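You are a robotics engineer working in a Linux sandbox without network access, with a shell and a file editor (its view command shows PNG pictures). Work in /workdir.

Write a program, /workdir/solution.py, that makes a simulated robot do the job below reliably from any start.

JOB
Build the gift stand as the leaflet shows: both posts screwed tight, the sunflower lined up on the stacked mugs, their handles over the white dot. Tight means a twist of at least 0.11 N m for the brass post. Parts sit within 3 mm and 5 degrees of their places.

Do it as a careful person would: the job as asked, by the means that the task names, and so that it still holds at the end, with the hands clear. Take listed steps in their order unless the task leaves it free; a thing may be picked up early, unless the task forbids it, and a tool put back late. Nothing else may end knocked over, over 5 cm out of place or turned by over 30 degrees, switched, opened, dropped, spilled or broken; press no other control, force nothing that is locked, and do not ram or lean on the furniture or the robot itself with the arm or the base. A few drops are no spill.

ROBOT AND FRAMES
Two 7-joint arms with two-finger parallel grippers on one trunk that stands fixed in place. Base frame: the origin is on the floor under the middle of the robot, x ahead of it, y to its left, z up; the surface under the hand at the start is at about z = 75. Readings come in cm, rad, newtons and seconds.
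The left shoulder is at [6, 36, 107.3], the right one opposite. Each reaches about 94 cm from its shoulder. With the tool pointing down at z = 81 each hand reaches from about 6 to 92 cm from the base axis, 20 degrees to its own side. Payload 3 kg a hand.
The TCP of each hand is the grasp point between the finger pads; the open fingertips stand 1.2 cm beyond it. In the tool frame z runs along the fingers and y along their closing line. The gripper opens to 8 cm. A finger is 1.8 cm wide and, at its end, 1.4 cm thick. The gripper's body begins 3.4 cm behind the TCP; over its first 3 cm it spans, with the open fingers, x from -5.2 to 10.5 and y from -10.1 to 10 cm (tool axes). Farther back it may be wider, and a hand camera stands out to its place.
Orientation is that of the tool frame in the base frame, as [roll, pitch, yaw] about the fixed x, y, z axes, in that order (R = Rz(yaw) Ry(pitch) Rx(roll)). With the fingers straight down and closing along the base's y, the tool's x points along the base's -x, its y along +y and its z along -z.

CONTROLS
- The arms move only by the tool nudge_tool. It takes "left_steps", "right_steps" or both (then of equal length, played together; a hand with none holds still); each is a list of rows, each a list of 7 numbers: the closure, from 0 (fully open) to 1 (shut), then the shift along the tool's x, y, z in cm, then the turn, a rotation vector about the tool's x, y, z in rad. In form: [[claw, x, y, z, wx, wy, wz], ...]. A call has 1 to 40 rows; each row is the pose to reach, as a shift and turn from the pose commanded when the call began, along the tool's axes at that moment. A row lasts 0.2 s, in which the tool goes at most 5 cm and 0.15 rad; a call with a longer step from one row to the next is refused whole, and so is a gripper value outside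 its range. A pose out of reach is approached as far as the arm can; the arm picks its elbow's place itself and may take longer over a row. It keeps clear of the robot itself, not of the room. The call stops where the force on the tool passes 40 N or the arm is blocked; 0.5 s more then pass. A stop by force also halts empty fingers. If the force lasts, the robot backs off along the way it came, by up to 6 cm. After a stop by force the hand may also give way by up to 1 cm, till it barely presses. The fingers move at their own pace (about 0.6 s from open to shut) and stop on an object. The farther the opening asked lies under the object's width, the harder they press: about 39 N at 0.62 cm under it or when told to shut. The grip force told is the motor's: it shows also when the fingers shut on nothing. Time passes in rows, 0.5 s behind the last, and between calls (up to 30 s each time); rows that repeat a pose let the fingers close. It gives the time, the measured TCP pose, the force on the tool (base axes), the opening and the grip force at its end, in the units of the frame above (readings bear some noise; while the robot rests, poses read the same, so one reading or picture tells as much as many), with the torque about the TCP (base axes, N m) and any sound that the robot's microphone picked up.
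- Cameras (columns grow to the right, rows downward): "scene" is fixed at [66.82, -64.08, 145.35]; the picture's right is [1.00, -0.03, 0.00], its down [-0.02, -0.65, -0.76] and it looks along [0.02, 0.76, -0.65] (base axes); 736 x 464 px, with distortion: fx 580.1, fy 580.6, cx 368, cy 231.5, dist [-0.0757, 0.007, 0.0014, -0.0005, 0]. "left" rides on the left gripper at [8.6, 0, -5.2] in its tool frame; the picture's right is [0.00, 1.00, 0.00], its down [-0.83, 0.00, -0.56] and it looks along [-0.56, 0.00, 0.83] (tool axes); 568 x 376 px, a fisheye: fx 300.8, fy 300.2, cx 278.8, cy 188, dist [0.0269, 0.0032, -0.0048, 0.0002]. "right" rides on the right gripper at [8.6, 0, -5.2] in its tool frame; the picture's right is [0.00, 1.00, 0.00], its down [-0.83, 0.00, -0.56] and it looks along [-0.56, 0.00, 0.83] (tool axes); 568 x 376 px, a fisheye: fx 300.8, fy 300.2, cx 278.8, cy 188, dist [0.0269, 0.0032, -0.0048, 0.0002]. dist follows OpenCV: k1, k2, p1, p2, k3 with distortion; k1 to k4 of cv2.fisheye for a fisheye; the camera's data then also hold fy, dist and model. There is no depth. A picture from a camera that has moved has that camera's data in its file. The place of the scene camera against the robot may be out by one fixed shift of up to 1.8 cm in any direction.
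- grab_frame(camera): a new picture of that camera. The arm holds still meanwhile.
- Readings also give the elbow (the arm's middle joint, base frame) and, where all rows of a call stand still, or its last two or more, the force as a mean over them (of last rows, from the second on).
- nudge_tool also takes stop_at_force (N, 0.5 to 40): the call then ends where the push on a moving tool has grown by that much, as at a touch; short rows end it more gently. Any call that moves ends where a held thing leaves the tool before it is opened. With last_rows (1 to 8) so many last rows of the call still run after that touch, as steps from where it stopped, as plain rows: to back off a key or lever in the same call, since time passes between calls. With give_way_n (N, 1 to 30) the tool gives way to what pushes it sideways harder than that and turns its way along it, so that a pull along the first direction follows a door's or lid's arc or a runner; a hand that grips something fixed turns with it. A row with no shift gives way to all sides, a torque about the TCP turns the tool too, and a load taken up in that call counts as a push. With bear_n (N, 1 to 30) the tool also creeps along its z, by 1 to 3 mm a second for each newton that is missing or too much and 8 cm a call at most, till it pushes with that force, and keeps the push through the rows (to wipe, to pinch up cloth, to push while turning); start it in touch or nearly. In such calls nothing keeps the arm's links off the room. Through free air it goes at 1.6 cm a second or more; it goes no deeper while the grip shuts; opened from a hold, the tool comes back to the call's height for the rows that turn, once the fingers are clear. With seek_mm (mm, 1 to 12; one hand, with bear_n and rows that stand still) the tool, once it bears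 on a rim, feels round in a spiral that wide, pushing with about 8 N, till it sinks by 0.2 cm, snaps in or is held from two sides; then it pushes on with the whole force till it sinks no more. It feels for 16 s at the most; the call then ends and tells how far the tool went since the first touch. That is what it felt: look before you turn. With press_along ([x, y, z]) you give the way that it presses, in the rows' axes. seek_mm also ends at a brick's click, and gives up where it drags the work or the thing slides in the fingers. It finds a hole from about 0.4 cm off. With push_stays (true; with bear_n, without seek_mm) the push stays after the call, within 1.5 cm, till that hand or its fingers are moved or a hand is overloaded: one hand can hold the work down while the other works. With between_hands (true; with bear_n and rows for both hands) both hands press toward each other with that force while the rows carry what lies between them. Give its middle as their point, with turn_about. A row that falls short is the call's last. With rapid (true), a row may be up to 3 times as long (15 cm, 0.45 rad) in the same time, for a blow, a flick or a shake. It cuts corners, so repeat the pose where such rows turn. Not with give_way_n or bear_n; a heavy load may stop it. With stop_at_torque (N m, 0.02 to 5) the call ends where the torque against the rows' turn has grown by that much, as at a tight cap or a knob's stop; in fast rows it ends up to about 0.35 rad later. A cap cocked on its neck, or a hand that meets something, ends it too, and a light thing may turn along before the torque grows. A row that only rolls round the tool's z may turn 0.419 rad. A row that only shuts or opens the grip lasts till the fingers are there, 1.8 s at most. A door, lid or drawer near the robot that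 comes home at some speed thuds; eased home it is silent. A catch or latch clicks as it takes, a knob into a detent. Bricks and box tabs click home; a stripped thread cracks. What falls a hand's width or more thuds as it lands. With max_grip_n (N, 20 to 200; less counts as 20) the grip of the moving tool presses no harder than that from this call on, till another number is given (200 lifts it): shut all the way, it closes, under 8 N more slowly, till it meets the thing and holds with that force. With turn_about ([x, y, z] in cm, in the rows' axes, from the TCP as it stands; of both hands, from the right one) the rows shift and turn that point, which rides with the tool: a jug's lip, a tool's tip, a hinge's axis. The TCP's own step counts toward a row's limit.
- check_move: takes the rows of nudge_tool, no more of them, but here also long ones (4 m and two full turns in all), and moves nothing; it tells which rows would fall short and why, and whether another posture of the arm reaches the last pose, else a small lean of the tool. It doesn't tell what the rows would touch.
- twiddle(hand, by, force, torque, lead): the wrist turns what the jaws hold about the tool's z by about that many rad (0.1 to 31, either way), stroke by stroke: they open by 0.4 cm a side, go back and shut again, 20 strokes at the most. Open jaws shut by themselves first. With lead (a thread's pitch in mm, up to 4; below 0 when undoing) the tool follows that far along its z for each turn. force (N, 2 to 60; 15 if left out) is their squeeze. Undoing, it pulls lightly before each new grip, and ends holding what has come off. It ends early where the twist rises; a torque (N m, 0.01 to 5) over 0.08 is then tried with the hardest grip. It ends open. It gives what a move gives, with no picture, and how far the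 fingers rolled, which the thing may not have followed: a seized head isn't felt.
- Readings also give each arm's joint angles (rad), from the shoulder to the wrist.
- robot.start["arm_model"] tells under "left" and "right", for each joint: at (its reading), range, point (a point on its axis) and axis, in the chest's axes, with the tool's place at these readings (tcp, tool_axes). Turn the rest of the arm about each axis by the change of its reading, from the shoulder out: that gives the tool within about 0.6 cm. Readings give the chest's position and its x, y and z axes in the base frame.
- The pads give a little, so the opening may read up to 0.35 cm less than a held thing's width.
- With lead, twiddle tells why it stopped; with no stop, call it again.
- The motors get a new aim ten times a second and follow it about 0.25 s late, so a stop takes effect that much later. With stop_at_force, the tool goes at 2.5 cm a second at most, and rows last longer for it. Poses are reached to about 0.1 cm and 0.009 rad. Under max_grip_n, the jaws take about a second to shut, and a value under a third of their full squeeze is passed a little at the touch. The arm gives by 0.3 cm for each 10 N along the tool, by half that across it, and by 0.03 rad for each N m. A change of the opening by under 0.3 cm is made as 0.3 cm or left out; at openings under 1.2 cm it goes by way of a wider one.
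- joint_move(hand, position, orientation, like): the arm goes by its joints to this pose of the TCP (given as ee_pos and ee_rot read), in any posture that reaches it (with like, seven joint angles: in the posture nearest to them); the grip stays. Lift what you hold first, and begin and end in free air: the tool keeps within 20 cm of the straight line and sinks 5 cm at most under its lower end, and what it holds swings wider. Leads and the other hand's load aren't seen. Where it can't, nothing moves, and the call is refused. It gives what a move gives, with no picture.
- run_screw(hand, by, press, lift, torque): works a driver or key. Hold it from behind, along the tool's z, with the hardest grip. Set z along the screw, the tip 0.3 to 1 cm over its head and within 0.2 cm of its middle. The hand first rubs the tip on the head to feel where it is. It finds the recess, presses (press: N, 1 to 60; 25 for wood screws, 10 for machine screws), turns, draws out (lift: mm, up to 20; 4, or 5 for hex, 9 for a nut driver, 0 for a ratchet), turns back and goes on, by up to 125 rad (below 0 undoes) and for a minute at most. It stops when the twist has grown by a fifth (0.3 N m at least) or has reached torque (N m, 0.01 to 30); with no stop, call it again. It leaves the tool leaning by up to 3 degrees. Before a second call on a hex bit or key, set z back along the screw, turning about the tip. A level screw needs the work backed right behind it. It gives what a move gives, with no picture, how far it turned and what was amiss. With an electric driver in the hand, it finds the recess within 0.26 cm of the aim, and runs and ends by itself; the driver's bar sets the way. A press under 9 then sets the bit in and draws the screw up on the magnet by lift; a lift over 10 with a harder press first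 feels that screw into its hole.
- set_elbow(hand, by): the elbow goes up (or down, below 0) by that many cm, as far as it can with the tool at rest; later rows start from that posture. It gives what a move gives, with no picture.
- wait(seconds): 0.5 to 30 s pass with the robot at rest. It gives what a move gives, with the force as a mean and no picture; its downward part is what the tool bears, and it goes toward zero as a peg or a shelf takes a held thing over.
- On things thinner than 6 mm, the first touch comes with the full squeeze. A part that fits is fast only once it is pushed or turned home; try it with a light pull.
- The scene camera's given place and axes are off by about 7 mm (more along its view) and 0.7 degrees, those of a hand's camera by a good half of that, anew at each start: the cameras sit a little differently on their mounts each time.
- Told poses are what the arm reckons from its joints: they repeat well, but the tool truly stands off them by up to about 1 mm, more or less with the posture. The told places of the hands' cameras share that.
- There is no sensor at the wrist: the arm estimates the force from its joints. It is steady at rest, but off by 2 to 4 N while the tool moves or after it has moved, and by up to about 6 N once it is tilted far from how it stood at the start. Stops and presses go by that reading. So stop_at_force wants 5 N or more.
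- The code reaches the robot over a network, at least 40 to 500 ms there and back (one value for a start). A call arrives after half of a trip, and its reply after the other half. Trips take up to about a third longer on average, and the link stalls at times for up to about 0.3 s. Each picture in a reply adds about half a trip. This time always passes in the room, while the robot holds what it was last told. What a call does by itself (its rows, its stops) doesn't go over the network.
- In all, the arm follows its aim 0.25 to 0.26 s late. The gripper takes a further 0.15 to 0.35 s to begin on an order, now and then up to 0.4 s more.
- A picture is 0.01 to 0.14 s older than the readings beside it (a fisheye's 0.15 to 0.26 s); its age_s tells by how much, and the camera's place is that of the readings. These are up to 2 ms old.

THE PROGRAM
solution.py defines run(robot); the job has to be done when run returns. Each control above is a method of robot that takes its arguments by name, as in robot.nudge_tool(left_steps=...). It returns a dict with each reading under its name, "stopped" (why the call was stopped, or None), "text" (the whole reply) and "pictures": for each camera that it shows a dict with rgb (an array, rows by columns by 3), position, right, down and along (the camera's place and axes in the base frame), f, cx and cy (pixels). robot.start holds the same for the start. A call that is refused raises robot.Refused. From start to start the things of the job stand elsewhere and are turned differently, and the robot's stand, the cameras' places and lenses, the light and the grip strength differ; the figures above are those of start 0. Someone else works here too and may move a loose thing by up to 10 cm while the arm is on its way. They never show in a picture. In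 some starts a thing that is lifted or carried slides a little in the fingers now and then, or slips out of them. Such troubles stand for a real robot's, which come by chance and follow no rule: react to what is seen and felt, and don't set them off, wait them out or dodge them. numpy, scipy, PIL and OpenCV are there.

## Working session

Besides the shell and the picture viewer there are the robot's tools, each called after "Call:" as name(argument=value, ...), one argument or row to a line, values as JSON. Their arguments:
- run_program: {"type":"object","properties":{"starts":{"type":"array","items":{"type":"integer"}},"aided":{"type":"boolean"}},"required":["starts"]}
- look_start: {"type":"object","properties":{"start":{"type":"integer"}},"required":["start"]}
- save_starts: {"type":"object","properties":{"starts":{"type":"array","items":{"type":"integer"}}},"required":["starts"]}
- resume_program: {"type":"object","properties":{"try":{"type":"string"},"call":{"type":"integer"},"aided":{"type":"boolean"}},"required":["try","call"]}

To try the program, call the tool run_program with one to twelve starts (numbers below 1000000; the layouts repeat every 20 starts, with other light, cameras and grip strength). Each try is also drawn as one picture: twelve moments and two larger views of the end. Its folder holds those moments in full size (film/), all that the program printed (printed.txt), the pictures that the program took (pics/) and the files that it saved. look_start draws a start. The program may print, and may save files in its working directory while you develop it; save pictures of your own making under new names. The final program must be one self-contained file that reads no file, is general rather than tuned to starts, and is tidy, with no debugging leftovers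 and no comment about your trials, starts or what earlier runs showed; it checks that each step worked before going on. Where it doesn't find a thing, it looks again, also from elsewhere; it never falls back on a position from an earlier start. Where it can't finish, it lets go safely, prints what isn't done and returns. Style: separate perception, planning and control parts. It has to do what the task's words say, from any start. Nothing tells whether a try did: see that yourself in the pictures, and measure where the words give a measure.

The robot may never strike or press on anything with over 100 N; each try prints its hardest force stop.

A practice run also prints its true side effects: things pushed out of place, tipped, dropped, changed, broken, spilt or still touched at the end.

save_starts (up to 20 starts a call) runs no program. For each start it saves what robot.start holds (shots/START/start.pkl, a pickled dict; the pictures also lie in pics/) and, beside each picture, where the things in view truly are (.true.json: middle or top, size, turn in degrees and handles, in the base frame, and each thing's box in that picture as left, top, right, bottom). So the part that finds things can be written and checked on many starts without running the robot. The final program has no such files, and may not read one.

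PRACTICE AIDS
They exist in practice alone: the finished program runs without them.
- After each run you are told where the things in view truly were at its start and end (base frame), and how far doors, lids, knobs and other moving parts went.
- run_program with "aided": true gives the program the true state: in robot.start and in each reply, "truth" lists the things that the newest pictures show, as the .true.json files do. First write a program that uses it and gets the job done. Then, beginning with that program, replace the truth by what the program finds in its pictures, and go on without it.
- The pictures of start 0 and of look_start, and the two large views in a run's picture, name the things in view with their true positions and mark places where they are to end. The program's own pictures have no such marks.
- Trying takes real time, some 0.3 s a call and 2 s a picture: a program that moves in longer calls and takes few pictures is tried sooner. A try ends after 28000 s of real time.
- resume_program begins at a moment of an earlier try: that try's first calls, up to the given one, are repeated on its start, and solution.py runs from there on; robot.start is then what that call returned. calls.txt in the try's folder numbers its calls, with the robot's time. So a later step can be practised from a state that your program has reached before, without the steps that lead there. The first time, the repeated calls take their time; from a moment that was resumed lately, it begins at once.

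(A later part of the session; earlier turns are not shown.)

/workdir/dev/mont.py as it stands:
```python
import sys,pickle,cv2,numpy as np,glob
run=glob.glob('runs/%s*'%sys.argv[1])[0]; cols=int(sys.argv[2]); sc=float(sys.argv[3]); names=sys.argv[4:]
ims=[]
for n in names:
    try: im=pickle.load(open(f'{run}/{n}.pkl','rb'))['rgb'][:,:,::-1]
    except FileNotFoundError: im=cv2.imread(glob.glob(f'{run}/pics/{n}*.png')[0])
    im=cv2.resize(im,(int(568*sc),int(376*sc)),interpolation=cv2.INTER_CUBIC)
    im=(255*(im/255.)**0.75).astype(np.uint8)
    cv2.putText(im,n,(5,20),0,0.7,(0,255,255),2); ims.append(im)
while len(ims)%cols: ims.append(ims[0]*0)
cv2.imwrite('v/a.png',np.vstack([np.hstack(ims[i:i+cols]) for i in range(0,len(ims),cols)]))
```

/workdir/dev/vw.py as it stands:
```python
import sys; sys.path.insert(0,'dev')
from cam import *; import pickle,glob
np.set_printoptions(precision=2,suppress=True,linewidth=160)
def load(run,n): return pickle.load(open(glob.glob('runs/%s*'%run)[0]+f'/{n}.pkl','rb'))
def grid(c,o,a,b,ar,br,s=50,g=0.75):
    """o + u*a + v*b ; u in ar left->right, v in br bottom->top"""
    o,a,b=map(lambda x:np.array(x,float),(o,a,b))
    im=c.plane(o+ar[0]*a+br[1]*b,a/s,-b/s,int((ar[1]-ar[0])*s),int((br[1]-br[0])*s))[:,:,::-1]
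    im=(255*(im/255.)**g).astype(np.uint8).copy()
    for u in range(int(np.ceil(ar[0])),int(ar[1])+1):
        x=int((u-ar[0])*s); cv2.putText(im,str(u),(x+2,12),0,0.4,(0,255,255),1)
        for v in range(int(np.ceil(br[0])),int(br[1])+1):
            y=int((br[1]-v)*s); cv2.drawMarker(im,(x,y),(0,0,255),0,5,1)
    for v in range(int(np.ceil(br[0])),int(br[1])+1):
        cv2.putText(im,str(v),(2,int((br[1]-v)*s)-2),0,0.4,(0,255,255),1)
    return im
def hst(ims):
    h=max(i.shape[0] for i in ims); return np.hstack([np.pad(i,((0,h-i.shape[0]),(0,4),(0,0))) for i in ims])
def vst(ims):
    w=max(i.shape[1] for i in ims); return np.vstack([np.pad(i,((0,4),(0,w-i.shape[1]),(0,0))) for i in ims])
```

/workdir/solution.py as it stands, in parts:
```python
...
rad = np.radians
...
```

```bash
cd /workdir; cut -c1-220 runs/007*/printed.txt
```

```text
[0, 0, 0, 0, 0, 0] 1 {} -> [-0.018 -0.022  0.024] [-0.001 -0.    -0.004] [-0.8, -1.2, 0.1] [0.15, -0.17, 0.18] 0.8
[0, 0, 0, 0, 0, 0] 1 {} -> [ 0.007  0.    -0.007] [0. 0. 0.] [-0.7, -1.1, 0.0] [0.15, -0.17, 0.17] 0.9
[0, 0, 0, 0, 0, 0] 1 {} -> [0. 0. 0.] [0. 0. 0.] [-0.7, -1.3, 0.2] [0.17, -0.16, 0.19] 0.8
[0, 0.02, 0, 0, 0, 0] 1 {} -> [ 0.06  -0.029  0.09 ] [0. 0. 0.] [-1.6, -1.3, 0.7] [0.1, -0.26, 0.24] 0.9
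[0, 0.02, 0, 0, 0, 0] 1 {} -> [ 0.014  0.    -0.014] [0. 0. 0.] [-1.7, -1.4, 0.8] [0.11, -0.26, 0.25] 0.8
[0, 0.02, 0, 0, 0, 0] 1 {} -> [0. 0. 0.] [0. 0. 0.] [-1.4, -1.3, 0.8] [0.1, -0.23, 0.23] 0.9
[0, 0.02, 0, 0, 0, 0] 1 {} -> [0.008 0.116 0.036] [0. 0. 0.] [-1.0, -0.7, 1.1] [0.03, -0.15, 0.28] 0.8
[0, 0.02, 0, 0, 0, 0] 1 {} -> [-0.007 -0.     0.007] [0. 0. 0.] [-1.0, -0.9, 1.0] [0.05, -0.15, 0.29] 0.9
[0, 0.02, 0, 0, 0, 0] 1 {} -> [ 0.007  0.    -0.007] [0. 0. 0.] [-0.9, -1.0, 1.2] [0.06, -0.13, 0.3] 0.8
[0, -0.03, 0, 0, 0, 0] 3 {} -> [0. 0. 0.] [0. 0. 0.] [-1.0, -0.8, 0.9] [0.04, -0.15, 0.28] 1.3
[0, -0.03, 0, 0, 0, 0] 3 {} -> [0. 0. 0.] [0. 0. 0.] [-1.0, -0.7, 1.1] [0.04, -0.15, 0.27] 1.2
[0, -0.03, 0, 0, 0, 0] 3 {} -> [-0.006 -0.106 -0.035] [0. 0. 0.] [-0.9, -0.9, 1.1] [0.06, -0.11, 0.28] 1.3
[0, -0.03, 0, 0, 0, 0] 3 {} -> [-0.007 -0.     0.007] [0. 0. 0.] [-0.9, -0.8, 1.0] [0.06, -0.11, 0.27] 1.2
[0, -0.03, 0, 0, 0, 0] 3 {} -> [0. 0. 0.] [0. 0. 0.] [-0.9, -0.7, 0.9] [0.05, -0.12, 0.27] 1.3
[0, -0.03, 0, 0, 0, 0] 3 {} -> [0. 0. 0.] [0. 0. 0.] [-0.8, -1.0, 1.1] [0.07, -0.1, 0.29] 1.2
[0.05, 0, 0, 0, 0, 0] 3 {} -> [0. 0. 0.] [0. 0. 0.] [-0.8, -0.9, 1.0] [0.06, -0.1, 0.29] 1.3
[0.05, 0, 0, 0, 0, 0] 3 {} -> [0. 0. 0.] [0. 0. 0.] [-0.8, -0.7, 1.1] [0.06, -0.09, 0.28] 1.2
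[0.05, 0, 0, 0, 0, 0] 3 {} -> [ 0.149 -0.009  0.009] [0. 0. 0.] [-1.2, -0.6, 1.4] [0.05, -0.03, 0.11] 1.3
[0.05, 0, 0, 0, 0, 0] 3 {} -> [-0.007 -0.     0.007] [0. 0. 0.] [-1.3, -0.5, 1.3] [0.05, -0.04, 0.11] 1.2
[0, 0, 0, 0.002, 0, 0] 3 {} -> [0. 0. 0.] [0. 0. 0.] [-1.0, -0.5, 1.2] [0.06, -0.02, 0.1] 1.3
[0, 0, 0, 0.002, 0, 0] 3 {} -> [-0.002 -0.01  -0.002] [0. 0. 0.] [-1.3, -0.3, 1.3] [0.04, -0.05, 0.09] 1.2
[0, 0, 0, 0.002, 0, 0] 3 {} -> [ 0.009  0.01  -0.005] [ 0.008  0.    -0.006] [-1.0, -0.3, 2.2] [0.01, 0.05, 0.12] 1.3
[0, 0, 0, 0.002, 0, 0] 3 {} -> [-0.014  0.003  0.   ] [0. 0. 0.] [-1.0, -0.3, 2.3] [0.02, 0.06, 0.11] 1.2
[0, 0, 1.0, 0, 0, 0] 10 {} -> [ 0.014 -0.06   0.981] [0. 0. 0.] [-1.1, 0.0, 2.4] [-0.03, -0.03, 0.06] 2.7
[0, 0, 1.0, 0, 0, 0] 10 {} -> [ 0.02  -0.023  0.945] [0. 0. 0.] [-1.5, -1.2, 2.4] [0.09, -0.05, 0.26] 2.6
[0, 0, -1.0, 0, 0, 0] 10 {} -> [-0.018  0.035 -0.957] [0. 0. 0.] [0.0, -0.8, 1.5] [0.17, -0.06, 0.15] 2.7
[0, 0, -1.0, 0, 0, 0] 10 {} -> [-0.016  0.048 -0.969] [0. 0. 0.] [0.1, -1.0, -0.1] [0.09, -0.07, 0.24] 2.6
[0, 0, 1.0, 0, 0, 0] 10 {'stop_at_force': 6} -> [-0.014 -0.096  0.981] [0. 0. 0.] [-1.2, -0.9, 1.5] [0.09, -0.07, 0.19] 2.7
[0, 0, 1.0, 0, 0, 0] 10 {'stop_at_force': 6} -> [0.026 0.047 1.008] [0. 0. 0.] [-0.9, -0.1, 0.4] [0.01, -0.09, 0.21] 2.6
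[0, 0, -1.0, 0, 0, 0] 10 {'stop_at_force': 6} -> [-0.005 -0.01  -1.001] [0. 0. 0.] [-1.4, 0.3, 1.0] [0.01, -0.23, 0.18] 2.7
[0, 0, -1.0, 0, 0, 0] 10 {'stop_at_force': 6} -> [-0.004  0.038 -1.043] [0. 0. 0.] [-0.7, -0.4, 2.0] [0.09, -0.01, 0.24] 2.6
[ 0.02 -0.02  0.  ] time_s: 55.6
left_ee_pos: [80.08, 9.91, 90.2]
left_ee_rot: [-3.141, -0.791, -0.255]
left_force: [-0.8, -0.5, 2.0]
left_mean force: [-0.72, -0.38, 1.93]
left_wrist_torque: [0.09, -0.03, 0.24]
left_grip_width: 8.0
left_grasp_force: 0.0
left_joint angles: [0.297, 0.785, -0.079, 1.595, -1.052, -0.058, -2.059]
left_elbow: [33.1, 28.38, 123.8]
right_ee_pos: [54.49, -27.23, 107.59]
right_ee_rot: [-3.141, 0.002, 3.142]
right_force: [-2.0, -0.2, 0.2]
right_mean force: [-2.02, -0.2, 0.09]
right_wrist_torque: [0.0, -0.26, 0.04]
right_grip_width: 8.0
right_grasp_force: 0.0
right_joint angles: [0.098, -0.166, 0.079, 2.246, 0.016, 1.059, 0.168]
right_elbow: [8.81, -35.11, 139.8]
chest position: [-0.0, 0.0, 107.3]
chest axes: [[1.0, 0.0, 0.0], [0.0, 1.0, 0.0], [0.0, 0.0, 1.0]]
40 92 every row is in reach
40 93 every row is in reach
40 94 every row is in reach
40 95 left hand would fall short: row 1 (row 1: the arm is stretched; short by 1.1 cm and 0.0 rad; no clear posture reaches the last pose from here)
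45 92 every row is in reach
45 93 every row is in reach
45 94 every row is in reach
45 95 left hand would fall short: row 1 (row 1: the arm is stretched; short by 0.8 cm and 0.0 rad; no clear posture reaches the last pose from here)
50 92 every row is in reach
50 93 every row is in reach
50 94 every row is in reach
50 95 left hand would fall short: row 1 (row 1: the arm is stretched; short by 0.7 cm and 0.0 rad; no clear posture reaches the last pose from here)
55 92 every row is in reach
55 93 every row is in reach
55 94 every row is in reach
55 95 left hand would fall short: row 1 (row 1: the arm is stretched; short by 0.8 cm and 0.0 rad; no clear posture reaches the last pose from here)
bar 85 50 left hand would fall short: row 1 (row 1: joint 2, 7 at its end (1 is at the shoulder); short by 3.3 cm and 0.489 rad; another posture of the arm reaches the last pose)
bar 85 70 left hand would fall short: row 1 (row 1: joint 2, 7 at its end (1 is at the shoulder); short by 3.8 cm and 0.576 rad; another posture of the arm reaches the last pose)
bar 86 50 left hand would fall short: row 1 (row 1: joint 2, 7 at its end (1 is at the shoulder); short by 3.6 cm and 0.489 rad; another posture of the arm reaches the last pose)
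bar 86 70 left hand would fall short: row 1 (row 1: joint 2, 7 at its end (1 is at the shoulder); short by 4.1 cm and 0.593 rad; another posture of the arm reaches the last pose)
bar 87 50 left hand would fall short: row 1 (row 1: joint 2, 7 at its end (1 is at the shoulder); short by 4.0 cm and 0.489 rad; no clear posture reaches the last pose from here; it does with the tool turned by [0.0, -0.
bar 87 70 left hand would fall short: row 1 (row 1: joint 2, 7 at its end (1 is at the shoulder); short by 4.5 cm and 0.593 rad; no clear posture reaches the last pose from here; it does with the tool turned by [0.0, -0.
[0, 0, 0, 0, 0, 0] 1 {} -> [ 0.002  0.012 -0.012] [ 0.001 -0.001 -0.002] [0.5, -0.2, -0.1] [0.11, 0.08, -0.37] 0.8
[0, 0, 0, 0, 0, 0] 1 {} -> [ 0.007 -0.    -0.007] [0. 0. 0.] [0.4, -0.1, 0.0] [0.11, 0.1, -0.37] 0.8
[0, 0, 0, 0, 0, 0] 1 {} -> [0. 0. 0.] [0. 0. 0.] [0.3, 0.0, 0.4] [0.11, 0.1, -0.37] 0.7
[0, 0.02, 0, 0, 0, 0] 1 {} -> [0. 0. 0.] [0. 0. 0.] [0.5, -0.2, 0.0] [0.14, 0.08, -0.36] 0.8
[0, 0.02, 0, 0, 0, 0] 1 {} -> [0. 0. 0.] [0. 0. 0.] [0.4, -0.2, 0.1] [0.12, 0.09, -0.36] 0.8
[0, 0.02, 0, 0, 0, 0] 1 {} -> [0.024 0.014 0.01 ] [-0.006  0.001  0.006] [-0.2, -0.7, -0.3] [0.2, 0.02, -0.3] 0.9
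[0, 0.02, 0, 0, 0, 0] 1 {} -> [-0.014  0.003  0.   ] [0. 0. 0.] [-0.3, -0.7, -0.3] [0.21, 0.01, -0.3] 0.8
[0, 0.02, 0, 0, 0, 0] 1 {} -> [0.062 0.096 0.033] [0. 0. 0.] [-0.5, -0.7, -0.6] [0.19, -0.03, -0.3] 0.8
[0, 0.02, 0, 0, 0, 0] 1 {} -> [-0.009 -0.01   0.005] [0. 0. 0.] [-0.4, -0.7, -0.3] [0.19, 0.01, -0.3] 0.8
[0, -0.03, 0, 0, 0, 0] 3 {} -> [0. 0. 0.] [0. 0. 0.] [-0.6, -0.9, -0.3] [0.2, -0.01, -0.29] 1.2
[0, -0.03, 0, 0, 0, 0] 3 {} -> [-0.016 -0.087 -0.016] [0. 0. 0.] [-1.0, -0.7, -0.4] [0.2, -0.02, -0.28] 1.2
[0, -0.03, 0, 0, 0, 0] 3 {} -> [-0.014  0.003  0.   ] [0. 0. 0.] [-1.1, -1.0, -0.4] [0.22, -0.04, -0.27] 1.1
[0, -0.03, 0, 0, 0, 0] 3 {} -> [0. 0. 0.] [0. 0. 0.] [-0.8, -0.8, -0.2] [0.22, -0.02, -0.28] 1.2
[0, -0.03, 0, 0, 0, 0] 3 {} -> [0. 0. 0.] [0. 0. 0.] [-1.0, -0.8, -0.4] [0.21, -0.03, -0.27] 1.2
[0, -0.03, 0, 0, 0, 0] 3 {} -> [-0.013 -0.104 -0.041] [0. 0. 0.] [-0.7, -0.7, 0.2] [0.2, -0.02, -0.26] 1.2
[0.05, 0, 0, 0, 0, 0] 3 {} -> [ 0.08   0.006 -0.005] [0. 0. 0.] [-1.3, -1.0, -0.1] [0.26, -0.07, -0.25] 1.2
[0.05, 0, 0, 0, 0, 0] 3 {} -> [0. 0. 0.] [0. 0. 0.] [-1.3, -0.9, 0.2] [0.27, -0.04, -0.28] 1.2
[0.05, 0, 0, 0, 0, 0] 3 {} -> [ 0.128 -0.045  0.001] [0. 0. 0.] [-1.0, -1.0, -0.1] [0.25, -0.04, -0.27] 1.1
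[0.05, 0, 0, 0, 0, 0] 3 {} -> [0. 0. 0.] [0. 0. 0.] [-0.9, -1.2, 0.1] [0.28, -0.02, -0.25] 1.2
[0, 0, 0, 0.002, 0, 0] 3 {} -> [0. 0. 0.] [0. 0. 0.] [-1.0, -1.0, 0.0] [0.26, -0.03, -0.26] 1.2
[0, 0, 0, 0.002, 0, 0] 3 {} -> [0. 0. 0.] [0. 0. 0.] [-1.1, -1.0, 0.1] [0.27, -0.03, -0.26] 1.2
[0, 0, 0, 0.002, 0, 0] 3 {} -> [0.033 0.021 0.019] [ 0.007  0.008 -0.004] [-0.7, -0.3, 0.6] [0.2, 0.06, -0.28] 1.2
[0, 0, 0, 0.002, 0, 0] 3 {} -> [0.002 0.01  0.002] [0. 0. 0.] [-0.4, -0.5, 0.2] [0.22, 0.04, -0.26] 1.2
[0, 0, 1.0, 0, 0, 0] 10 {} -> [-0.01   0.057  0.944] [0. 0. 0.] [-1.0, -0.5, 0.1] [0.23, 0.08, -0.22] 2.6
[0, 0, 1.0, 0, 0, 0] 10 {} -> [-0.039 -0.028  1.043] [0. 0. 0.] [0.7, -0.6, 0.5] [0.17, 0.08, -0.21] 2.6
[0, 0, -1.0, 0, 0, 0] 10 {} -> [ 0.023 -0.021 -0.987] [0. 0. 0.] [-0.5, -0.8, 0.5] [0.15, -0.03, -0.17] 2.5
[0, 0, -1.0, 0, 0, 0] 10 {} -> [ 0.034 -0.002 -0.991] [0. 0. 0.] [0.0, -0.1, 0.6] [0.12, 0.01, -0.17] 2.6
[0, 0, 1.0, 0, 0, 0] 10 {'stop_at_force': 6} -> [0.022 0.03  1.004] [0. 0. 0.] [-0.4, -0.2, 0.0] [-0.01, 0.01, -0.15] 2.6
[0, 0, 1.0, 0, 0, 0] 10 {'stop_at_force': 6} -> [-0.072 -0.051  0.981] [0. 0. 0.] [-0.5, -0.7, -0.6] [0.06, -0.06, -0.16] 2.6
[0, 0, -1.0, 0, 0, 0] 10 {'stop_at_force': 6} -> [ 0.034  0.037 -0.919] [0. 0. 0.] [0.4, -0.7, -1.0] [0.06, -0.02, -0.18] 2.6
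[0, 0, -1.0, 0, 0, 0] 10 {'stop_at_force': 6} -> [-0.058  0.05  -1.013] [0. 0. 0.] [1.1, -1.0, -0.2] [0.21, 0.1, -0.23] 2.5
[0.01 0.01 0.01] time_s: 53.6
left_ee_pos: [80.18, 9.94, 90.08]
left_ee_rot: [-3.138, -0.792, -0.255]
left_force: [1.3, -1.0, -0.1]
left_mean force: [1.24, -0.85, -0.17]
left_wrist_torque: [0.2, 0.11, -0.22]
left_grip_width: 8.01
left_grasp_force: 0.1
left_joint angles: [0.302, 0.789, -0.087, 1.588, -1.059, -0.056, -2.049]
left_elbow: [33.18, 28.31, 123.71]
right_ee_pos: [61.0, -21.7, 106.99]
right_ee_rot: [3.142, 0.0, 3.142]
right_force: [0.2, -0.7, -1.7]
right_mean force: [0.13, -0.73, -1.66]
right_wrist_torque: [-0.12, 0.02, -0.06]
right_grip_width: 8.01
right_grasp_force: 0.0
right_joint angles: [0.169, 0.063, 0.087, 1.993, -0.007, 1.086, 0.258]
right_elbow: [15.91, -33.6, 138.29]
chest position: [0.01, -0.01, 107.29]
chest axes: [[1.0, 0.0, 0.0], [0.0, 1.0, 0.0], [0.0, 0.0, 1.0]]
40 92 every row is in reach
40 93 every row is in reach
40 94 every row is in reach
40 95 left hand would fall short: row 1 (row 1: the arm is stretched; short by 1.1 cm and 0.0 rad; no clear posture reaches the last pose from here)
45 92 every row is in reach
45 93 every row is in reach
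45 94 every row is in reach
45 95 left hand would fall short: row 1 (row 1: the arm is stretched; short by 0.7 cm and 0.0 rad; no clear posture reaches the last pose from here)
50 92 every row is in reach
50 93 every row is in reach
50 94 every row is in reach
50 95 left hand would fall short: row 1 (row 1: the arm is stretched; short by 0.6 cm and 0.0 rad; no clear posture reaches the last pose from here)
55 92 every row is in reach
55 93 every row is in reach
55 94 every row is in reach
55 95 left hand would fall short: row 1 (row 1: the arm is stretched; short by 0.8 cm and 0.0 rad; no clear posture reaches the last pose from here)
bar 85 50 left hand would fall short: row 1 (row 1: joint 2, 7 at its end (1 is at the shoulder); short by 3.3 cm and 0.471 rad; another posture of the arm reaches the last pose)
bar 85 70 left hand would fall short: row 1 (row 1: joint 2, 7 at its end (1 is at the shoulder); short by 3.8 cm and 0.576 rad; another posture of the arm reaches the last pose)
bar 86 50 left hand would fall short: row 1 (row 1: joint 2, 7 at its end (1 is at the shoulder); short by 3.6 cm and 0.489 rad; another posture of the arm reaches the last pose)
bar 86 70 left hand would fall short: row 1 (row 1: joint 2, 7 at its end (1 is at the shoulder); short by 4.1 cm and 0.593 rad; another posture of the arm reaches the last pose)
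bar 87 50 left hand would fall short: row 1 (row 1: joint 2, 7 at its end (1 is at the shoulder); short by 3.9 cm and 0.489 rad; no clear posture reaches the last pose from here; it does with the tool turned by [0.0, -0.
bar 87 70 left hand would fall short: row 1 (row 1: joint 2, 7 at its end (1 is at the shoulder); short by 4.4 cm and 0.593 rad; no clear posture reaches the last pose from here; it does with the tool turned by [0.0, -0.
[0, 0, 0, 0, 0, 0] 1 {} -> [ 0.006  0.034 -0.022] [-0.001  0.002 -0.003] [1.0, -1.5, -3.4] [-0.1, -0.6, -0.1] 0.9
[0, 0, 0, 0, 0, 0] 1 {} -> [ 0.007 -0.    -0.007] [0. 0. 0.] [1.0, -1.5, -3.4] [-0.12, -0.6, -0.12] 0.9
[0, 0, 0, 0, 0, 0] 1 {} -> [-0.007  0.     0.007] [0. 0. 0.] [1.0, -1.6, -3.5] [-0.1, -0.64, -0.11] 0.8
[0, 0.02, 0, 0, 0, 0] 1 {} -> [0. 0. 0.] [0. 0. 0.] [1.1, -1.5, -3.5] [-0.12, -0.62, -0.12] 0.9
[0, 0.02, 0, 0, 0, 0] 1 {} -> [0.031 0.087 0.06 ] [0. 0. 0.] [1.8, -1.0, -2.9] [-0.18, -0.44, -0.11] 0.8
[0, 0.02, 0, 0, 0, 0] 1 {} -> [0. 0. 0.] [0. 0. 0.] [1.8, -0.9, -2.8] [-0.17, -0.41, -0.16] 0.9
[0, 0.02, 0, 0, 0, 0] 1 {} -> [-0.002 -0.01  -0.002] [0. 0. 0.] [1.9, -1.1, -2.9] [-0.19, -0.39, -0.12] 0.8
[0, 0.02, 0, 0, 0, 0] 1 {} -> [0.002 0.01  0.002] [0. 0. 0.] [1.7, -1.0, -3.0] [-0.17, -0.45, -0.11] 0.9
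[0, 0.02, 0, 0, 0, 0] 1 {} -> [0. 0. 0.] [0. 0. 0.] [1.7, -1.0, -2.8] [-0.17, -0.43, -0.11] 0.9
[0, -0.03, 0, 0, 0, 0] 3 {} -> [0. 0. 0.] [0. 0. 0.] [1.8, -1.0, -3.0] [-0.18, -0.43, -0.13] 1.2
[0, -0.03, 0, 0, 0, 0] 3 {} -> [0. 0. 0.] [0. 0. 0.] [1.8, -1.0, -2.9] [-0.19, -0.42, -0.14] 1.3
[0, -0.03, 0, 0, 0, 0] 3 {} -> [-0.002 -0.01  -0.002] [0. 0. 0.] [1.9, -1.0, -2.8] [-0.19, -0.43, -0.13] 1.2
[0, -0.03, 0, 0, 0, 0] 3 {} -> [0.002 0.01  0.002] [0. 0. 0.] [1.8, -1.1, -2.8] [-0.17, -0.43, -0.11] 1.3
[0, -0.03, 0, 0, 0, 0] 3 {} -> [-0.065 -0.113 -0.051] [0. 0. 0.] [1.4, -1.7, -3.5] [-0.08, -0.49, -0.05] 1.3
[0, -0.03, 0, 0, 0, 0] 3 {} -> [0. 0. 0.] [0. 0. 0.] [1.4, -1.7, -3.4] [-0.1, -0.51, -0.07] 1.2
[0.05, 0, 0, 0, 0, 0] 3 {} -> [ 0.058 -0.042  0.058] [0. 0. 0.] [0.6, -0.9, -4.1] [-0.27, -0.63, -0.13] 1.3
[0.05, 0, 0, 0, 0, 0] 3 {} -> [ 0.088 -0.025 -0.067] [0. 0. 0.] [0.3, -0.4, -4.1] [-0.24, -0.65, -0.14] 1.2
[0.05, 0, 0, 0, 0, 0] 3 {} -> [-0.005  0.01   0.009] [0. 0. 0.] [0.3, -0.4, -4.1] [-0.26, -0.64, -0.15] 1.3
[0.05, 0, 0, 0, 0, 0] 3 {} -> [0.068 0.052 0.04 ] [0. 0. 0.] [-1.0, -2.7, -4.3] [-0.07, -0.84, 0.01] 1.3
[0, 0, 0, 0.002, 0, 0] 3 {} -> [0. 0. 0.] [0. 0. 0.] [-1.0, -2.8, -4.4] [-0.07, -0.85, 0.03] 1.2
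[0, 0, 0, 0.002, 0, 0] 3 {} -> [0. 0. 0.] [0. 0. 0.] [-1.0, -2.6, -4.4] [-0.07, -0.84, 0.02] 1.3
[0, 0, 0, 0.002, 0, 0] 3 {} -> [-0.007  0.     0.007] [0. 0. 0.] [-1.1, -2.8, -4.5] [-0.07, -0.84, 0.02] 1.2
[0, 0, 0, 0.002, 0, 0] 3 {} -> [ 0.007 -0.    -0.007] [0. 0. 0.] [-1.0, -2.8, -4.4] [-0.09, -0.86, 0.03] 1.3
[0, 0, 1.0, 0, 0, 0] 10 {} -> [ 0.029 -0.032  1.037] [0. 0. 0.] [-1.0, -2.3, -3.2] [0.09, -0.75, -0.16] 2.7
[0, 0, 1.0, 0, 0, 0] 10 {} -> [-0.026 -0.014  0.939] [0. 0. 0.] [0.7, -1.3, -1.7] [0.05, -0.44, -0.06] 2.6
[0, 0, -1.0, 0, 0, 0] 10 {} -> [ 0.03   0.039 -1.02 ] [0. 0. 0.] [-0.1, -0.5, -3.1] [-0.1, -0.5, -0.22] 2.7
[0, 0, -1.0, 0, 0, 0] 10 {} -> [-0.016  0.056 -0.953] [0. 0. 0.] [-0.8, -2.3, -3.0] [0.07, -0.76, 0.01] 2.7
[0, 0, 1.0, 0, 0, 0] 10 {'stop_at_force': 6} -> [ 0.038 -0.059  1.004] [0. 0. 0.] [-0.9, -0.8, -3.2] [-0.1, -0.64, -0.23] 2.6
[0, 0, 1.0, 0, 0, 0] 10 {'stop_at_force': 6} -> [-0.038 -0.044  0.998] [0. 0. 0.] [1.0, -2.9, -2.2] [0.03, -0.47, 0.0] 2.7
[0, 0, -1.0, 0, 0, 0] 10 {'stop_at_force': 6} -> [ 0.066 -0.006 -0.927] [0. 0. 0.] [0.8, -2.3, -3.3] [0.0, -0.4, -0.21] 2.7
[0, 0, -1.0, 0, 0, 0] 10 {'stop_at_force': 6} -> [-0.068  0.057 -1.076] [0. 0. 0.] [-1.1, -2.7, -5.5] [0.02, -0.62, 0.05] 2.6
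[0.01 0.   0.02] time_s: 56.2
left_ee_pos: [80.17, 9.99, 90.1]
left_ee_rot: [-3.14, -0.789, -0.258]
left_force: [-1.0, -2.9, -5.8]
left_mean force: [-0.99, -2.88, -5.65]
left_wrist_torque: [0.02, -0.63, 0.07]
left_grip_width: 8.0
left_grasp_force: 0.1
left_joint angles: [0.276, 0.789, -0.056, 1.587, -1.075, -0.047, -2.056]
left_elbow: [33.29, 28.79, 123.7]
right_ee_pos: [37.47, -63.79, 99.56]
right_ee_rot: [-3.141, -0.002, 3.142]
right_force: [0.1, -0.2, -0.1]
right_mean force: [0.16, -0.12, -0.09]
right_wrist_torque: [0.09, 0.1, 0.06]
right_grip_width: 8.0
right_grasp_force: 0.0
right_joint angles: [-0.702, -0.279, -0.021, 2.585, -0.01, 0.836, -0.716]
right_elbow: [5.29, -35.6, 139.88]
chest position: [0.01, -0.01, 107.31]
chest axes: [[1.0, 0.0, 0.0], [0.0, 1.0, 0.0], [0.0, 0.0, 1.0]]
40 92 every row is in reach
40 93 every row is in reach
40 94 every row is in reach
40 95 left hand would fall short: row 1 (row 1: the arm is stretched; short by 1.0 cm and 0.0 rad; no clear posture reaches the last pose from here)
45 92 every row is in reach
45 93 every row is in reach
45 94 every row is in reach
45 95 left hand would fall short: row 1 (row 1: the arm is stretched; short by 0.8 cm and 0.0 rad; no clear posture reaches the last pose from here)
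50 92 every row is in reach
50 93 every row is in reach
50 94 every row is in reach
50 95 left hand would fall short: row 1 (row 1: the arm is stretched; short by 0.7 cm and 0.0 rad; no clear posture reaches the last pose from here)
55 92 every row is in reach
55 93 every row is in reach
55 94 every row is in reach
55 95 left hand would fall short: row 1 (row 1: the arm is stretched; short by 0.8 cm and 0.0 rad; no clear posture reaches the last pose from here)
bar 85 50 left hand would fall short: row 1 (row 1: joint 2, 7 at its end (1 is at the shoulder); short by 3.3 cm and 0.471 rad; another posture of the arm reaches the last pose)
bar 85 70 left hand would fall short: row 1 (row 1: joint 2, 7 at its end (1 is at the shoulder); short by 3.8 cm and 0.576 rad; another posture of the arm reaches the last pose)
bar 86 50 left hand would fall short: row 1 (row 1: joint 2, 7 at its end (1 is at the shoulder); short by 3.6 cm and 0.489 rad; another posture of the arm reaches the last pose)
bar 86 70 left hand would fall short: row 1 (row 1: joint 2, 7 at its end (1 is at the shoulder); short by 4.1 cm and 0.593 rad; another posture of the arm reaches the last pose)
bar 87 50 left hand would fall short: row 1 (row 1: joint 2, 7 at its end (1 is at the shoulder); short by 3.9 cm and 0.489 rad; no clear posture reaches the last pose from here; it does with the tool turned by [0.0, -0.
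bar 87 70 left hand would fall short: row 1 (row 1: joint 2, 7 at its end (1 is at the shoulder); short by 4.4 cm and 0.576 rad; no clear posture reaches the last pose from here; it does with the tool turned by [0.0, -0.
[0, 0, 0, 0, 0, 0] 1 {} -> [ 0.008 -0.032 -0.006] [ 0.     0.001 -0.004] [-3.8, -1.1, -0.5] [-0.06, -0.11, 0.15] 0.8
[0, 0, 0, 0, 0, 0] 1 {} -> [0. 0. 0.] [ 0.001 -0.    -0.001] [-3.8, -1.1, -0.5] [-0.05, -0.1, 0.15] 0.9
[0, 0, 0, 0, 0, 0] 1 {} -> [0. 0. 0.] [0. 0. 0.] [-3.8, -1.1, -0.5] [-0.06, -0.11, 0.15] 0.8
[0, 0.02, 0, 0, 0, 0] 1 {} -> [0. 0. 0.] [0. 0. 0.] [-3.8, -1.1, -0.5] [-0.06, -0.11, 0.15] 0.8
[0, 0.02, 0, 0, 0, 0] 1 {} -> [-0.019  0.172 -0.02 ] [0. 0. 0.] [-2.4, 0.6, -1.0] [-0.2, -0.06, -0.04] 0.9
[0, 0.02, 0, 0, 0, 0] 1 {} -> [ 0.005 -0.01  -0.009] [0. 0. 0.] [-2.4, 0.6, -0.9] [-0.19, -0.06, -0.04] 0.8
[0, 0.02, 0, 0, 0, 0] 1 {} -> [0. 0. 0.] [0. 0. 0.] [-2.4, 0.5, -0.9] [-0.19, -0.06, -0.03] 0.9
[0, 0.02, 0, 0, 0, 0] 1 {} -> [0.002 0.01  0.002] [0. 0. 0.] [-2.4, 0.5, -1.0] [-0.19, -0.06, -0.03] 0.8
[0, 0.02, 0, 0, 0, 0] 1 {} -> [-0.002 -0.01  -0.002] [0. 0. 0.] [-2.4, 0.5, -1.0] [-0.19, -0.06, -0.04] 0.9
[0, -0.03, 0, 0, 0, 0] 3 {} -> [0.002 0.01  0.002] [0. 0. 0.] [-2.5, 0.5, -1.1] [-0.19, -0.07, -0.03] 1.2
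[0, -0.03, 0, 0, 0, 0] 3 {} -> [-0.002 -0.01  -0.002] [0. 0. 0.] [-2.5, 0.5, -1.2] [-0.19, -0.08, -0.03] 1.3
[0, -0.03, 0, 0, 0, 0] 3 {} -> [0. 0. 0.] [0. 0. 0.] [-2.5, 0.5, -1.0] [-0.19, -0.07, -0.03] 1.2
[0, -0.03, 0, 0, 0, 0] 3 {} -> [ 0.007 -0.16   0.022] [0. 0. 0.] [-3.7, -0.9, -1.2] [-0.18, -0.12, 0.14] 1.3
[0, -0.03, 0, 0, 0, 0] 3 {} -> [0. 0. 0.] [0. 0. 0.] [-3.6, -0.9, -1.2] [-0.18, -0.11, 0.15] 1.2
[0, -0.03, 0, 0, 0, 0] 3 {} -> [0. 0. 0.] [0. 0. 0.] [-3.7, -0.9, -1.2] [-0.17, -0.12, 0.15] 1.3
[0.05, 0, 0, 0, 0, 0] 3 {} -> [0. 0. 0.] [0. 0. 0.] [-3.7, -0.9, -1.2] [-0.18, -0.12, 0.15] 1.2
[0.05, 0, 0, 0, 0, 0] 3 {} -> [ 0.132 -0.059 -0.037] [-0.001  0.     0.001] [-3.6, -0.8, -1.6] [-0.2, -0.11, 0.13] 1.3
[0.05, 0, 0, 0, 0, 0] 3 {} -> [0.03  0.041 0.029] [ 0.001 -0.    -0.001] [-2.7, -0.9, -1.2] [-0.08, -0.03, 0.01] 1.2
[0.05, 0, 0, 0, 0, 0] 3 {} -> [0.008 0.005 0.023] [0. 0. 0.] [-2.7, -1.0, -1.2] [-0.07, -0.03, 0.02] 1.3
[0, 0, 0, 0.002, 0, 0] 3 {} -> [0. 0. 0.] [0. 0. 0.] [-2.6, -0.9, -1.1] [-0.06, -0.02, 0.02] 1.2
[0, 0, 0, 0.002, 0, 0] 3 {} -> [-0.002 -0.01  -0.002] [0. 0. 0.] [-2.7, -1.0, -1.2] [-0.06, -0.02, 0.02] 1.2
[0, 0, 0, 0.002, 0, 0] 3 {} -> [0. 0. 0.] [0. 0. 0.] [-2.7, -0.9, -1.1] [-0.07, -0.03, 0.01] 1.3
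[0, 0, 0, 0.002, 0, 0] 3 {} -> [0.002 0.01  0.002] [0. 0. 0.] [-2.6, -0.9, -1.1] [-0.07, -0.02, 0.01] 1.3
[0, 0, 1.0, 0, 0, 0] 10 {} -> [ 0.018 -0.067  0.966] [-0.001 -0.001  0.001] [-2.8, -0.6, -0.1] [-0.12, -0.03, -0.07] 2.6
[0, 0, 1.0, 0, 0, 0] 10 {} -> [0.    0.056 1.045] [0. 0. 0.] [-4.4, 0.2, -0.2] [-0.22, -0.14, -0.05] 2.6
[0, 0, -1.0, 0, 0, 0] 10 {} -> [ 0.017 -0.005 -1.   ] [0. 0. 0.] [-0.4, -1.0, -2.0] [-0.02, 0.09, -0.02] 2.7
[0, 0, -1.0, 0, 0, 0] 10 {} -> [ 0.037 -0.008 -1.064] [-0.001  0.001  0.001] [-1.8, -0.8, -1.4] [-0.21, -0.14, 0.03] 2.6
[0, 0, 1.0, 0, 0, 0] 10 {'stop_at_force': 6} -> [-0.033 -0.04   1.027] [ 0.002 -0.001 -0.002] [-2.2, 0.2, -0.8] [-0.18, -0.09, -0.02] 2.7
[0, 0, 1.0, 0, 0, 0] 10 {'stop_at_force': 6} -> [0.003 0.038 0.977] [0. 0. 0.] [-1.9, -0.2, 0.4] [-0.06, 0.08, -0.01] 2.6
[0, 0, -1.0, 0, 0, 0] 10 {'stop_at_force': 6} -> [ 0.02   0.044 -0.94 ] [-0.001  0.001  0.001] [-2.8, -2.2, -2.3] [-0.15, -0.13, 0.03] 2.6
[0, 0, -1.0, 0, 0, 0] 10 {'stop_at_force': 6} -> [ 0.03  -0.015 -1.073] [-0.001  0.     0.001] [-2.3, -0.4, -2.2] [-0.11, -0.07, -0.08] 2.7
[ 0.    0.02 -0.01] time_s: 55.5
left_ee_pos: [80.18, 10.07, 90.12]
left_ee_rot: [-3.14, -0.786, -0.256]
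left_force: [-2.4, -0.6, -2.7]
left_mean force: [-2.46, -0.55, -2.63]
left_wrist_torque: [-0.1, -0.08, -0.05]
left_grip_width: 8.01
left_grasp_force: 0.1
left_joint angles: [0.291, 0.785, -0.072, 1.6, -1.011, -0.054, -2.108]
left_elbow: [33.2, 28.49, 123.79]
right_ee_pos: [64.08, -20.62, 102.45]
right_ee_rot: [3.141, 0.0, 3.141]
right_force: [1.5, 0.1, 0.7]
right_mean force: [1.44, 0.18, 0.68]
right_wrist_torque: [0.01, 0.19, -0.08]
right_grip_width: 8.01
right_grasp_force: 0.0
right_joint angles: [0.185, 0.202, 0.079, 1.932, -0.017, 1.009, 0.271]
right_elbow: [19.99, -32.72, 136.6]
chest position: [-0.01, 0.01, 107.31]
chest axes: [[1.0, 0.0, 0.0], [0.0, 1.0, 0.0], [0.0, 0.0, 1.0]]
40 92 every row is in reach
40 93 every row is in reach
40 94 every row is in reach
40 95 left hand would fall short: row 1 (row 1: the arm is stretched; short by 1.0 cm and 0.0 rad; no clear posture reaches the last pose from here)
45 92 every row is in reach
45 93 every row is in reach
45 94 every row is in reach
45 95 left hand would fall short: row 1 (row 1: the arm is stretched; short by 0.8 cm and 0.0 rad; no clear posture reaches the last pose from here)
50 92 every row is in reach
50 93 every row is in reach
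50 94 every row is in reach
50 95 left hand would fall short: row 1 (row 1: the arm is stretched; short by 0.7 cm and 0.0 rad; no clear posture reaches the last pose from here)
55 92 every row is in reach
55 93 every row is in reach
55 94 every row is in reach
55 95 left hand would fall short: row 1 (row 1: the arm is stretched; short by 0.8 cm and 0.0 rad; no clear posture reaches the last pose from here)
bar 85 50 left hand would fall short: row 1 (row 1: joint 2, 7 at its end (1 is at the shoulder); short by 3.3 cm and 0.471 rad; another posture of the arm reaches the last pose)
bar 85 70 left hand would fall short: row 1 (row 1: joint 2, 7 at its end (1 is at the shoulder); short by 3.8 cm and 0.576 rad; another posture of the arm reaches the last pose)
bar 86 50 left hand would fall short: row 1 (row 1: joint 2, 7 at its end (1 is at the shoulder); short by 3.6 cm and 0.489 rad; another posture of the arm reaches the last pose)
bar 86 70 left hand would fall short: row 1 (row 1: joint 2, 7 at its end (1 is at the shoulder); short by 4.1 cm and 0.593 rad; another posture of the arm reaches the last pose)
bar 87 50 left hand would fall short: row 1 (row 1: joint 2, 7 at its end (1 is at the shoulder); short by 3.9 cm and 0.489 rad; no clear posture reaches the last pose from here; it does with the tool turned by [0.0, -0.
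bar 87 70 left hand would fall short: row 1 (row 1: joint 2, 7 at its end (1 is at the shoulder); short by 4.4 cm and 0.593 rad; no clear posture reaches the last pose from here; it does with the tool turned by [0.0, -0.
```

```bash
cd /workdir
mkdir -p src; cat > src/a_geometry.py <<'E'
"""Builds the gift stand: posts, stacked mugs, coasters, bar and spoons, in the leaflet's order.

Lengths are in cm and angles in rad. A pose is a 4 x 4 matrix in the robot's base frame.
"""
import itertools
from dataclasses import dataclass, field

import cv2
import numpy as np
from scipy.spatial.transform import Rotation

# ======================================================================================
# Geometry
# ======================================================================================

X, Y, Z = np.eye(3)
DEG = np.pi / 180
TOOL_DOWN = np.diag([-1.0, 1.0, -1.0])


def unit(v):
    v = np.asarray(v, float)
    return v / np.maximum(np.linalg.norm(v, axis=-1, keepdims=True), 1e-12)


def wrap(angle, period=2 * np.pi):
    return (angle + period / 2) % period - period / 2


def rot(rotvec):
    return cv2.Rodrigues(np.asarray(rotvec, float))[0]


def rotvec_of(matrix):
    return Rotation.from_matrix(matrix[:3, :3]).as_rotvec()


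def pose(position=(0, 0, 0), rotation=None):
    out = np.eye(4)
    out[:3, 3] = position
    if rotation is not None:
        out[:3, :3] = rotation
    return out


def upright(position, yaw=0.0):
    return pose(position, rot(Z * yaw))


def inverse(frame):
    return pose(-frame[:3, :3].T @ frame[:3, 3], frame[:3, :3].T)


def apply(frame, points):
    return np.asarray(points, float) @ frame[:3, :3].T + frame[:3, 3]


def shifted(frame, shift):
    return pose(frame[:3, 3] + shift, frame[:3, :3])


def turned(frame, rotvec, centre):
    turn = rot(rotvec)
    return pose(centre + turn @ (frame[:3, 3] - centre), turn @ frame[:3, :3])


def yaw_of(frame):
    return np.arctan2(frame[1, 0] - frame[0, 1], frame[0, 0] + frame[1, 1])


def tilt_of(frame):
    return np.arccos(np.clip(frame[2, 2], -1, 1))


def gap(a, b):
    """Distance and angle between two poses."""
    return np.linalg.norm(a[:3, 3] - b[:3, 3]), np.linalg.norm(rotvec_of(inverse(a) @ b))


def swing(start, end):
    """The shortest rotation, as a rotation vector, that takes one direction to another."""
    axis = np.cross(start, end)
    return unit(axis) * np.arctan2(np.linalg.norm(axis), np.dot(start, end))


def heading(azimuth):
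    return np.array([np.cos(azimuth), np.sin(azimuth), 0.0])


def tool_axes(azimuth, pitch, camera_up=True):
    """Fingers closing level and pitched from straight down toward the azimuth."""
    return rot(Z * azimuth) @ rot(-Y * pitch) @ TOOL_DOWN @ rot(Z * np.pi * camera_up)


E
cat > dev/hand0.py <<'E'
class Hand:
    def __init__(self, robot, side):
        self.robot, self.side = robot, side
        self.sign = 1 if side == 'left' else -1
        self.shoulder = np.array([6, 36 * self.sign, 107.3])
        self.closure = 0.0
        self.read(robot.start); self.aim = self.pose.copy(); self.n = 1
    def read(self, d):
        s = self.side
        self.d = d
        self.pose = pose(d[s + '_ee_pos'], Rotation.from_euler('xyz', d[s + '_ee_rot']).as_matrix())
        self.q = np.array(d[s + '_joint angles']); self.width = d[s + '_grip_width']
        self.force = np.array(d[s + '_force']); self.torque = np.array(d[s + '_wrist_torque']); self.gf = d[s + '_grasp_force']
        for line in d['text'].split('\n'):
            if any(w in line for w in ('sound', 'heard', 'microphone', 'short', 'slid')): print('   >>', line[:200])
        return d
    def coords(self, T):
        v = T[:3, 3] - self.shoulder; az = np.arctan2(v[1], v[0])
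        sw = swing(-Z, T[:3, 2]); F = rot(sw) @ rot(Z * az) @ TOOL_DOWN
        r = yaw_of(F.T @ T[:3, :3]) * self.sign
        return np.r_[T[:3, 3], sw[:2], wrap(r - 45 * DEG) + 45 * DEG]
    def uncoords(self, c):
        v = c[:3] - self.shoulder; az = np.arctan2(v[1], v[0])
        return pose(c[:3], rot([c[3], c[4], 0]) @ rot(Z * az) @ TOOL_DOWN @ rot(Z * c[5] * self.sign))
    def path(self, ways, step=3.0, turn=0.12):
        out = []; a = self.aim
        for b in ways:
            ca, cb = self.coords(a), self.coords(b)
            n = int(max(1, np.ceil(np.linalg.norm(cb[:3] - ca[:3]) / step)))
            while True:
                ps = [self.uncoords(ca + (cb - ca) * i / n) for i in range(n + 1)]
                if max(gap(p, q)[1] for p, q in zip(ps, ps[1:])) <= turn: break
                n += 1
            out += ps[1:]; a = b
        return out
    def run(self, poses, closures=None, **kw):
        closures = [self.closure] * len(poses) if closures is None else closures
        for i in range(0, len(poses), 40):
            rel = [inverse(self.aim) @ p for p in poses[i:i + 40]]
            rows = [[float(c), *map(float, r[:3, 3]), *map(float, rotvec_of(r))] for r, c in zip(rel, closures[i:i + 40])]
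            d = self.read(self.robot.nudge_tool(**{self.side + '_steps': rows}, **kw))
            self.closure = rows[-1][0]; self.aim = poses[i:i + 40][-1].copy()
            if d['stopped'] or gap(self.aim, self.pose)[0] > 0.5 or 'bear_n' in kw or 'give_way_n' in kw:
                self.aim = self.pose.copy()
                if d['stopped']: print('   stopped:', str(d['stopped'])[:150])
                break
        return d
    def go(self, *ways, step=3.0, turn=0.12, **kw): return self.run(self.path(ways, step, turn), **kw)
    def grip(self, width, **kw): return self.run([self.aim], [1 - width / 8], **kw)
    def snap(self, name=None, cam=None):
        import pickle
        d = self.robot.grab_frame(camera=cam or self.side); pic = d['pictures'][cam or self.side]
        self.truth = d.get('truth')
        if name: pickle.dump(dict(pic, T=self.pose, width=self.width, truth=d.get('truth')), open(name + '.pkl', 'wb'))
        return pic
    def st(self, tag=''):
        print(tag, 'p', self.pose[:3, 3].round(2), 'e', (self.pose[:3, 3] - self.aim[:3, 3]).round(2), 'F', self.force, 'T', self.torque, 'w', self.width, self.gf)
def near(truth, name, p):
    c = [t for t in truth or [] if name in t['name']]
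    if not c: return None
    t = min(c, key=lambda t: np.linalg.norm(np.array(t['centre']) - p))
    return t['centre'], t['yaw'], t['tilt'], t['foot_top_z']
np.set_printoptions(precision=2, suppress=True, linewidth=200)
E
cat > dev/e1.py <<'E'
def run(robot):
    L, R = Hand(robot, 'left'), Hand(robot, 'right')
    A = lambda p, az, pi, up=True: pose(p, tool_axes(az * DEG, pi * DEG, up))
    def grasp(p, az, pi=35):
        T = A(p, az, pi); return shifted(T, -0.3 * T[:3, 2])
    R.go(A([72, -20, 105], 15, 35))
    g = grasp([81.8, -17, 93.2], 15)
    R.grip(4); R.go(shifted(g, -5 * g[:3, 2])); R.snap('pre'); R.go(g, step=1); R.st('at'); R.snap('at')
    R.grip(0); R.st('shut'); R.snap('shut')
    R.go(shifted(g, Z * 6), step=1); R.st('up'); R.snap('up'); print(near(R.truth, 'post', [82, -17, 90]))
    stud = np.array([85.5, -1.5, 93.2 - 75.4 + 78.2])
    R.go(grasp(stud + [0, 0, 3], 23)); R.go(grasp(stud + [0, 0, .5], 23), step=1); R.st('hover')
    L.go(A([70, 20, 100], -30, 40)); L.go(A([80, 12, 83], -65, 60)); L.snap('w0'); R.snap('h0'); print(near(R.truth, 'post', [85, -1, 90]))
    for k in range(1, 9):
        d = R.go(grasp(stud + [0, 0, .4 - .2 * k], 23), step=.1, stop_at_force=8); R.st(k)
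        if d['stopped']: break
    L.snap('w1'); print(near(L.truth, 'post', [85, -1, 90]))
E
cat src/a_geometry.py dev/hand0.py dev/e1.py > solution.py
```

```text
(no output)
```

Call:
run_program(
  starts=[0],
  aided=true,
)

```text
start 0: the program ran to its end; ended at 48 s after 26 calls; force stops 0; side effects: stand post0 is still touched; picture: runs/008_start0/film.png
truly, at the start (base frame, cm): green stacking mug middle [78.1, 27.3, 77.5], turned 169.0 degrees; teal stacking mug middle [65.2, 9.7, 77.5], turned -80.0 degrees; blue stacking mug middle [89.7, 26.5, 77.5], turned 25.0 degrees; orange stacking mug middle [67.3, 23.1, 77.5], turned -113.0 degrees; bamboo bar middle [71.5, 3.5, 76.8], turned -90.0 degrees; sunflower coaster middle [63.2, 0.9, 78.9], turned 90.0 degrees; mocha spoon middle [64.9, -17.0, 80.6], turned -90.0 degrees; sunflower coaster middle [63.2, -2.4, 78.9], turned 90.0 degrees; mocha spoon middle [68.2, -17.0, 80.6], turned -90.0 degrees; sunflower coaster middle [63.2, -5.7, 78.9], turned 90.0 degrees; mocha spoon middle [71.5, -17.0, 80.6], turned -90.0 degrees; sunflower coaster middle [63.2, -8.9, 78.9], turned -90.0 degrees; mocha spoon middle [74.8, -17.0, 80.6], turned -90.0 degrees; brass post middle [81.8, -17.0, 85.7], turned -90.0 degrees; brass post middle [88.6, -17.0, 85.7], turned -90.0 degrees; cream tape roll middle [64.2, -30.7, 75.9], turned -90.0 degrees
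truly, at the end (base frame, cm): teal stacking mug middle [65.2, 9.7, 77.5], turned -80.0 degrees; blue stacking mug middle [89.7, 26.5, 77.5], turned 25.0 degrees; bamboo bar middle [71.5, 3.5, 76.8], turned -90.0 degrees; sunflower coaster middle [63.2, 0.9, 78.9], turned 90.0 degrees; mocha spoon middle [64.9, -17.0, 80.6], turned -90.0 degrees; sunflower coaster middle [63.2, -2.4, 78.9], turned 90.0 degrees; mocha spoon middle [68.2, -17.0, 80.6], turned -90.0 degrees; sunflower coaster middle [63.2, -5.7, 78.9], turned 90.0 degrees; mocha spoon middle [71.5, -17.0, 80.6], turned -90.0 degrees; sunflower coaster middle [63.2, -8.9, 78.9], turned -90.0 degrees; mocha spoon middle [74.8, -17.0, 80.6], turned -90.0 degrees; brass post middle [85.5, -1.5, 87.7], turned -82.0 degrees; brass post middle [88.6, -17.0, 85.7], turned -90.0 degrees; slate stand base middle [81.9, 3.5, 76.6], turned -90.0 degrees; gift stand leaflet middle [105.2, -5.8, 88.3], turned -80.0 degrees; reel support middle [87.2, -28.8, 78.5], turned -90.0 degrees
at p [ 81.62 -17.02  93.45] e [-0.01  0.02  0.  ] F [-1.5  0.7  0.8] T [-0.2  -0.14  0.09] w 4.0 0.0
shut p [ 81.62 -17.03  93.44] e [-0.01  0.01 -0.01] F [-1.3  0.6  0.6] T [-0.16 -0.14  0.1 ] w 2.14 38.9
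up p [ 81.64 -17.03  99.45] e [0.01 0.01 0.  ] F [-0.4  0.8 -0.4] T [-0.1  -0.03  0.01] w 2.14 39.2
([81.8, -17.0, 91.7], -90.0, 0, [81.4, 102.0])
hover p [85.3  -1.58 96.67] e [-0.04 -0.01 -0.08] F [-1.   0.1  0.2] T [-0.14 -0.02  0.09] w 2.14 39.2
([85.5, -1.5, 89.0], -82.0, 0, [78.7, 99.3])
1 p [85.34 -1.56 96.42] e [-0.    0.01 -0.03] F [-2.4  1.7 -0.8] T [-0.19 -0.16 -0.12] w 2.14 39.7
2 p [85.39 -1.54 96.3 ] e [0.05 0.03 0.05] F [-3.6 -1.   1. ] T [-0.01 -0.16 -0.02] w 2.14 39.4
3 p [85.39 -1.55 96.08] e [0.05 0.02 0.03] F [-1.7  1.2 -0.1] T [-0.12 -0.07  0.  ] w 2.14 39.1
4 p [85.4  -1.55 95.88] e [0.06 0.02 0.03] F [-2.1 -0.2 -0.4] T [-0.04  0.08  0.09] w 2.14 38.7
5 p [85.4  -1.56 95.67] e [0.06 0.01 0.02] F [-0.9  1.6 -0.9] T [-0.22 -0.07  0.06] w 2.14 39.1
6 p [85.33 -1.55 95.47] e [-0.01  0.02  0.02] F [-2.1  0.5 -0.2] T [-0.12 -0.08  0.08] w 2.14 39.1
7 p [85.32 -1.55 95.47] e [-0.02  0.02  0.22] F [-1.7  0.8  2.7] T [-0.13 -0.03  0.06] w 2.14 39.2
8 p [85.32 -1.55 95.47] e [-0.02  0.02  0.42] F [-1.5  0.8  5.7] T [-0.17  0.04  0.06] w 2.14 38.4
([85.5, -1.5, 87.7], -82.0, 0, [77.4, 98.0])
```

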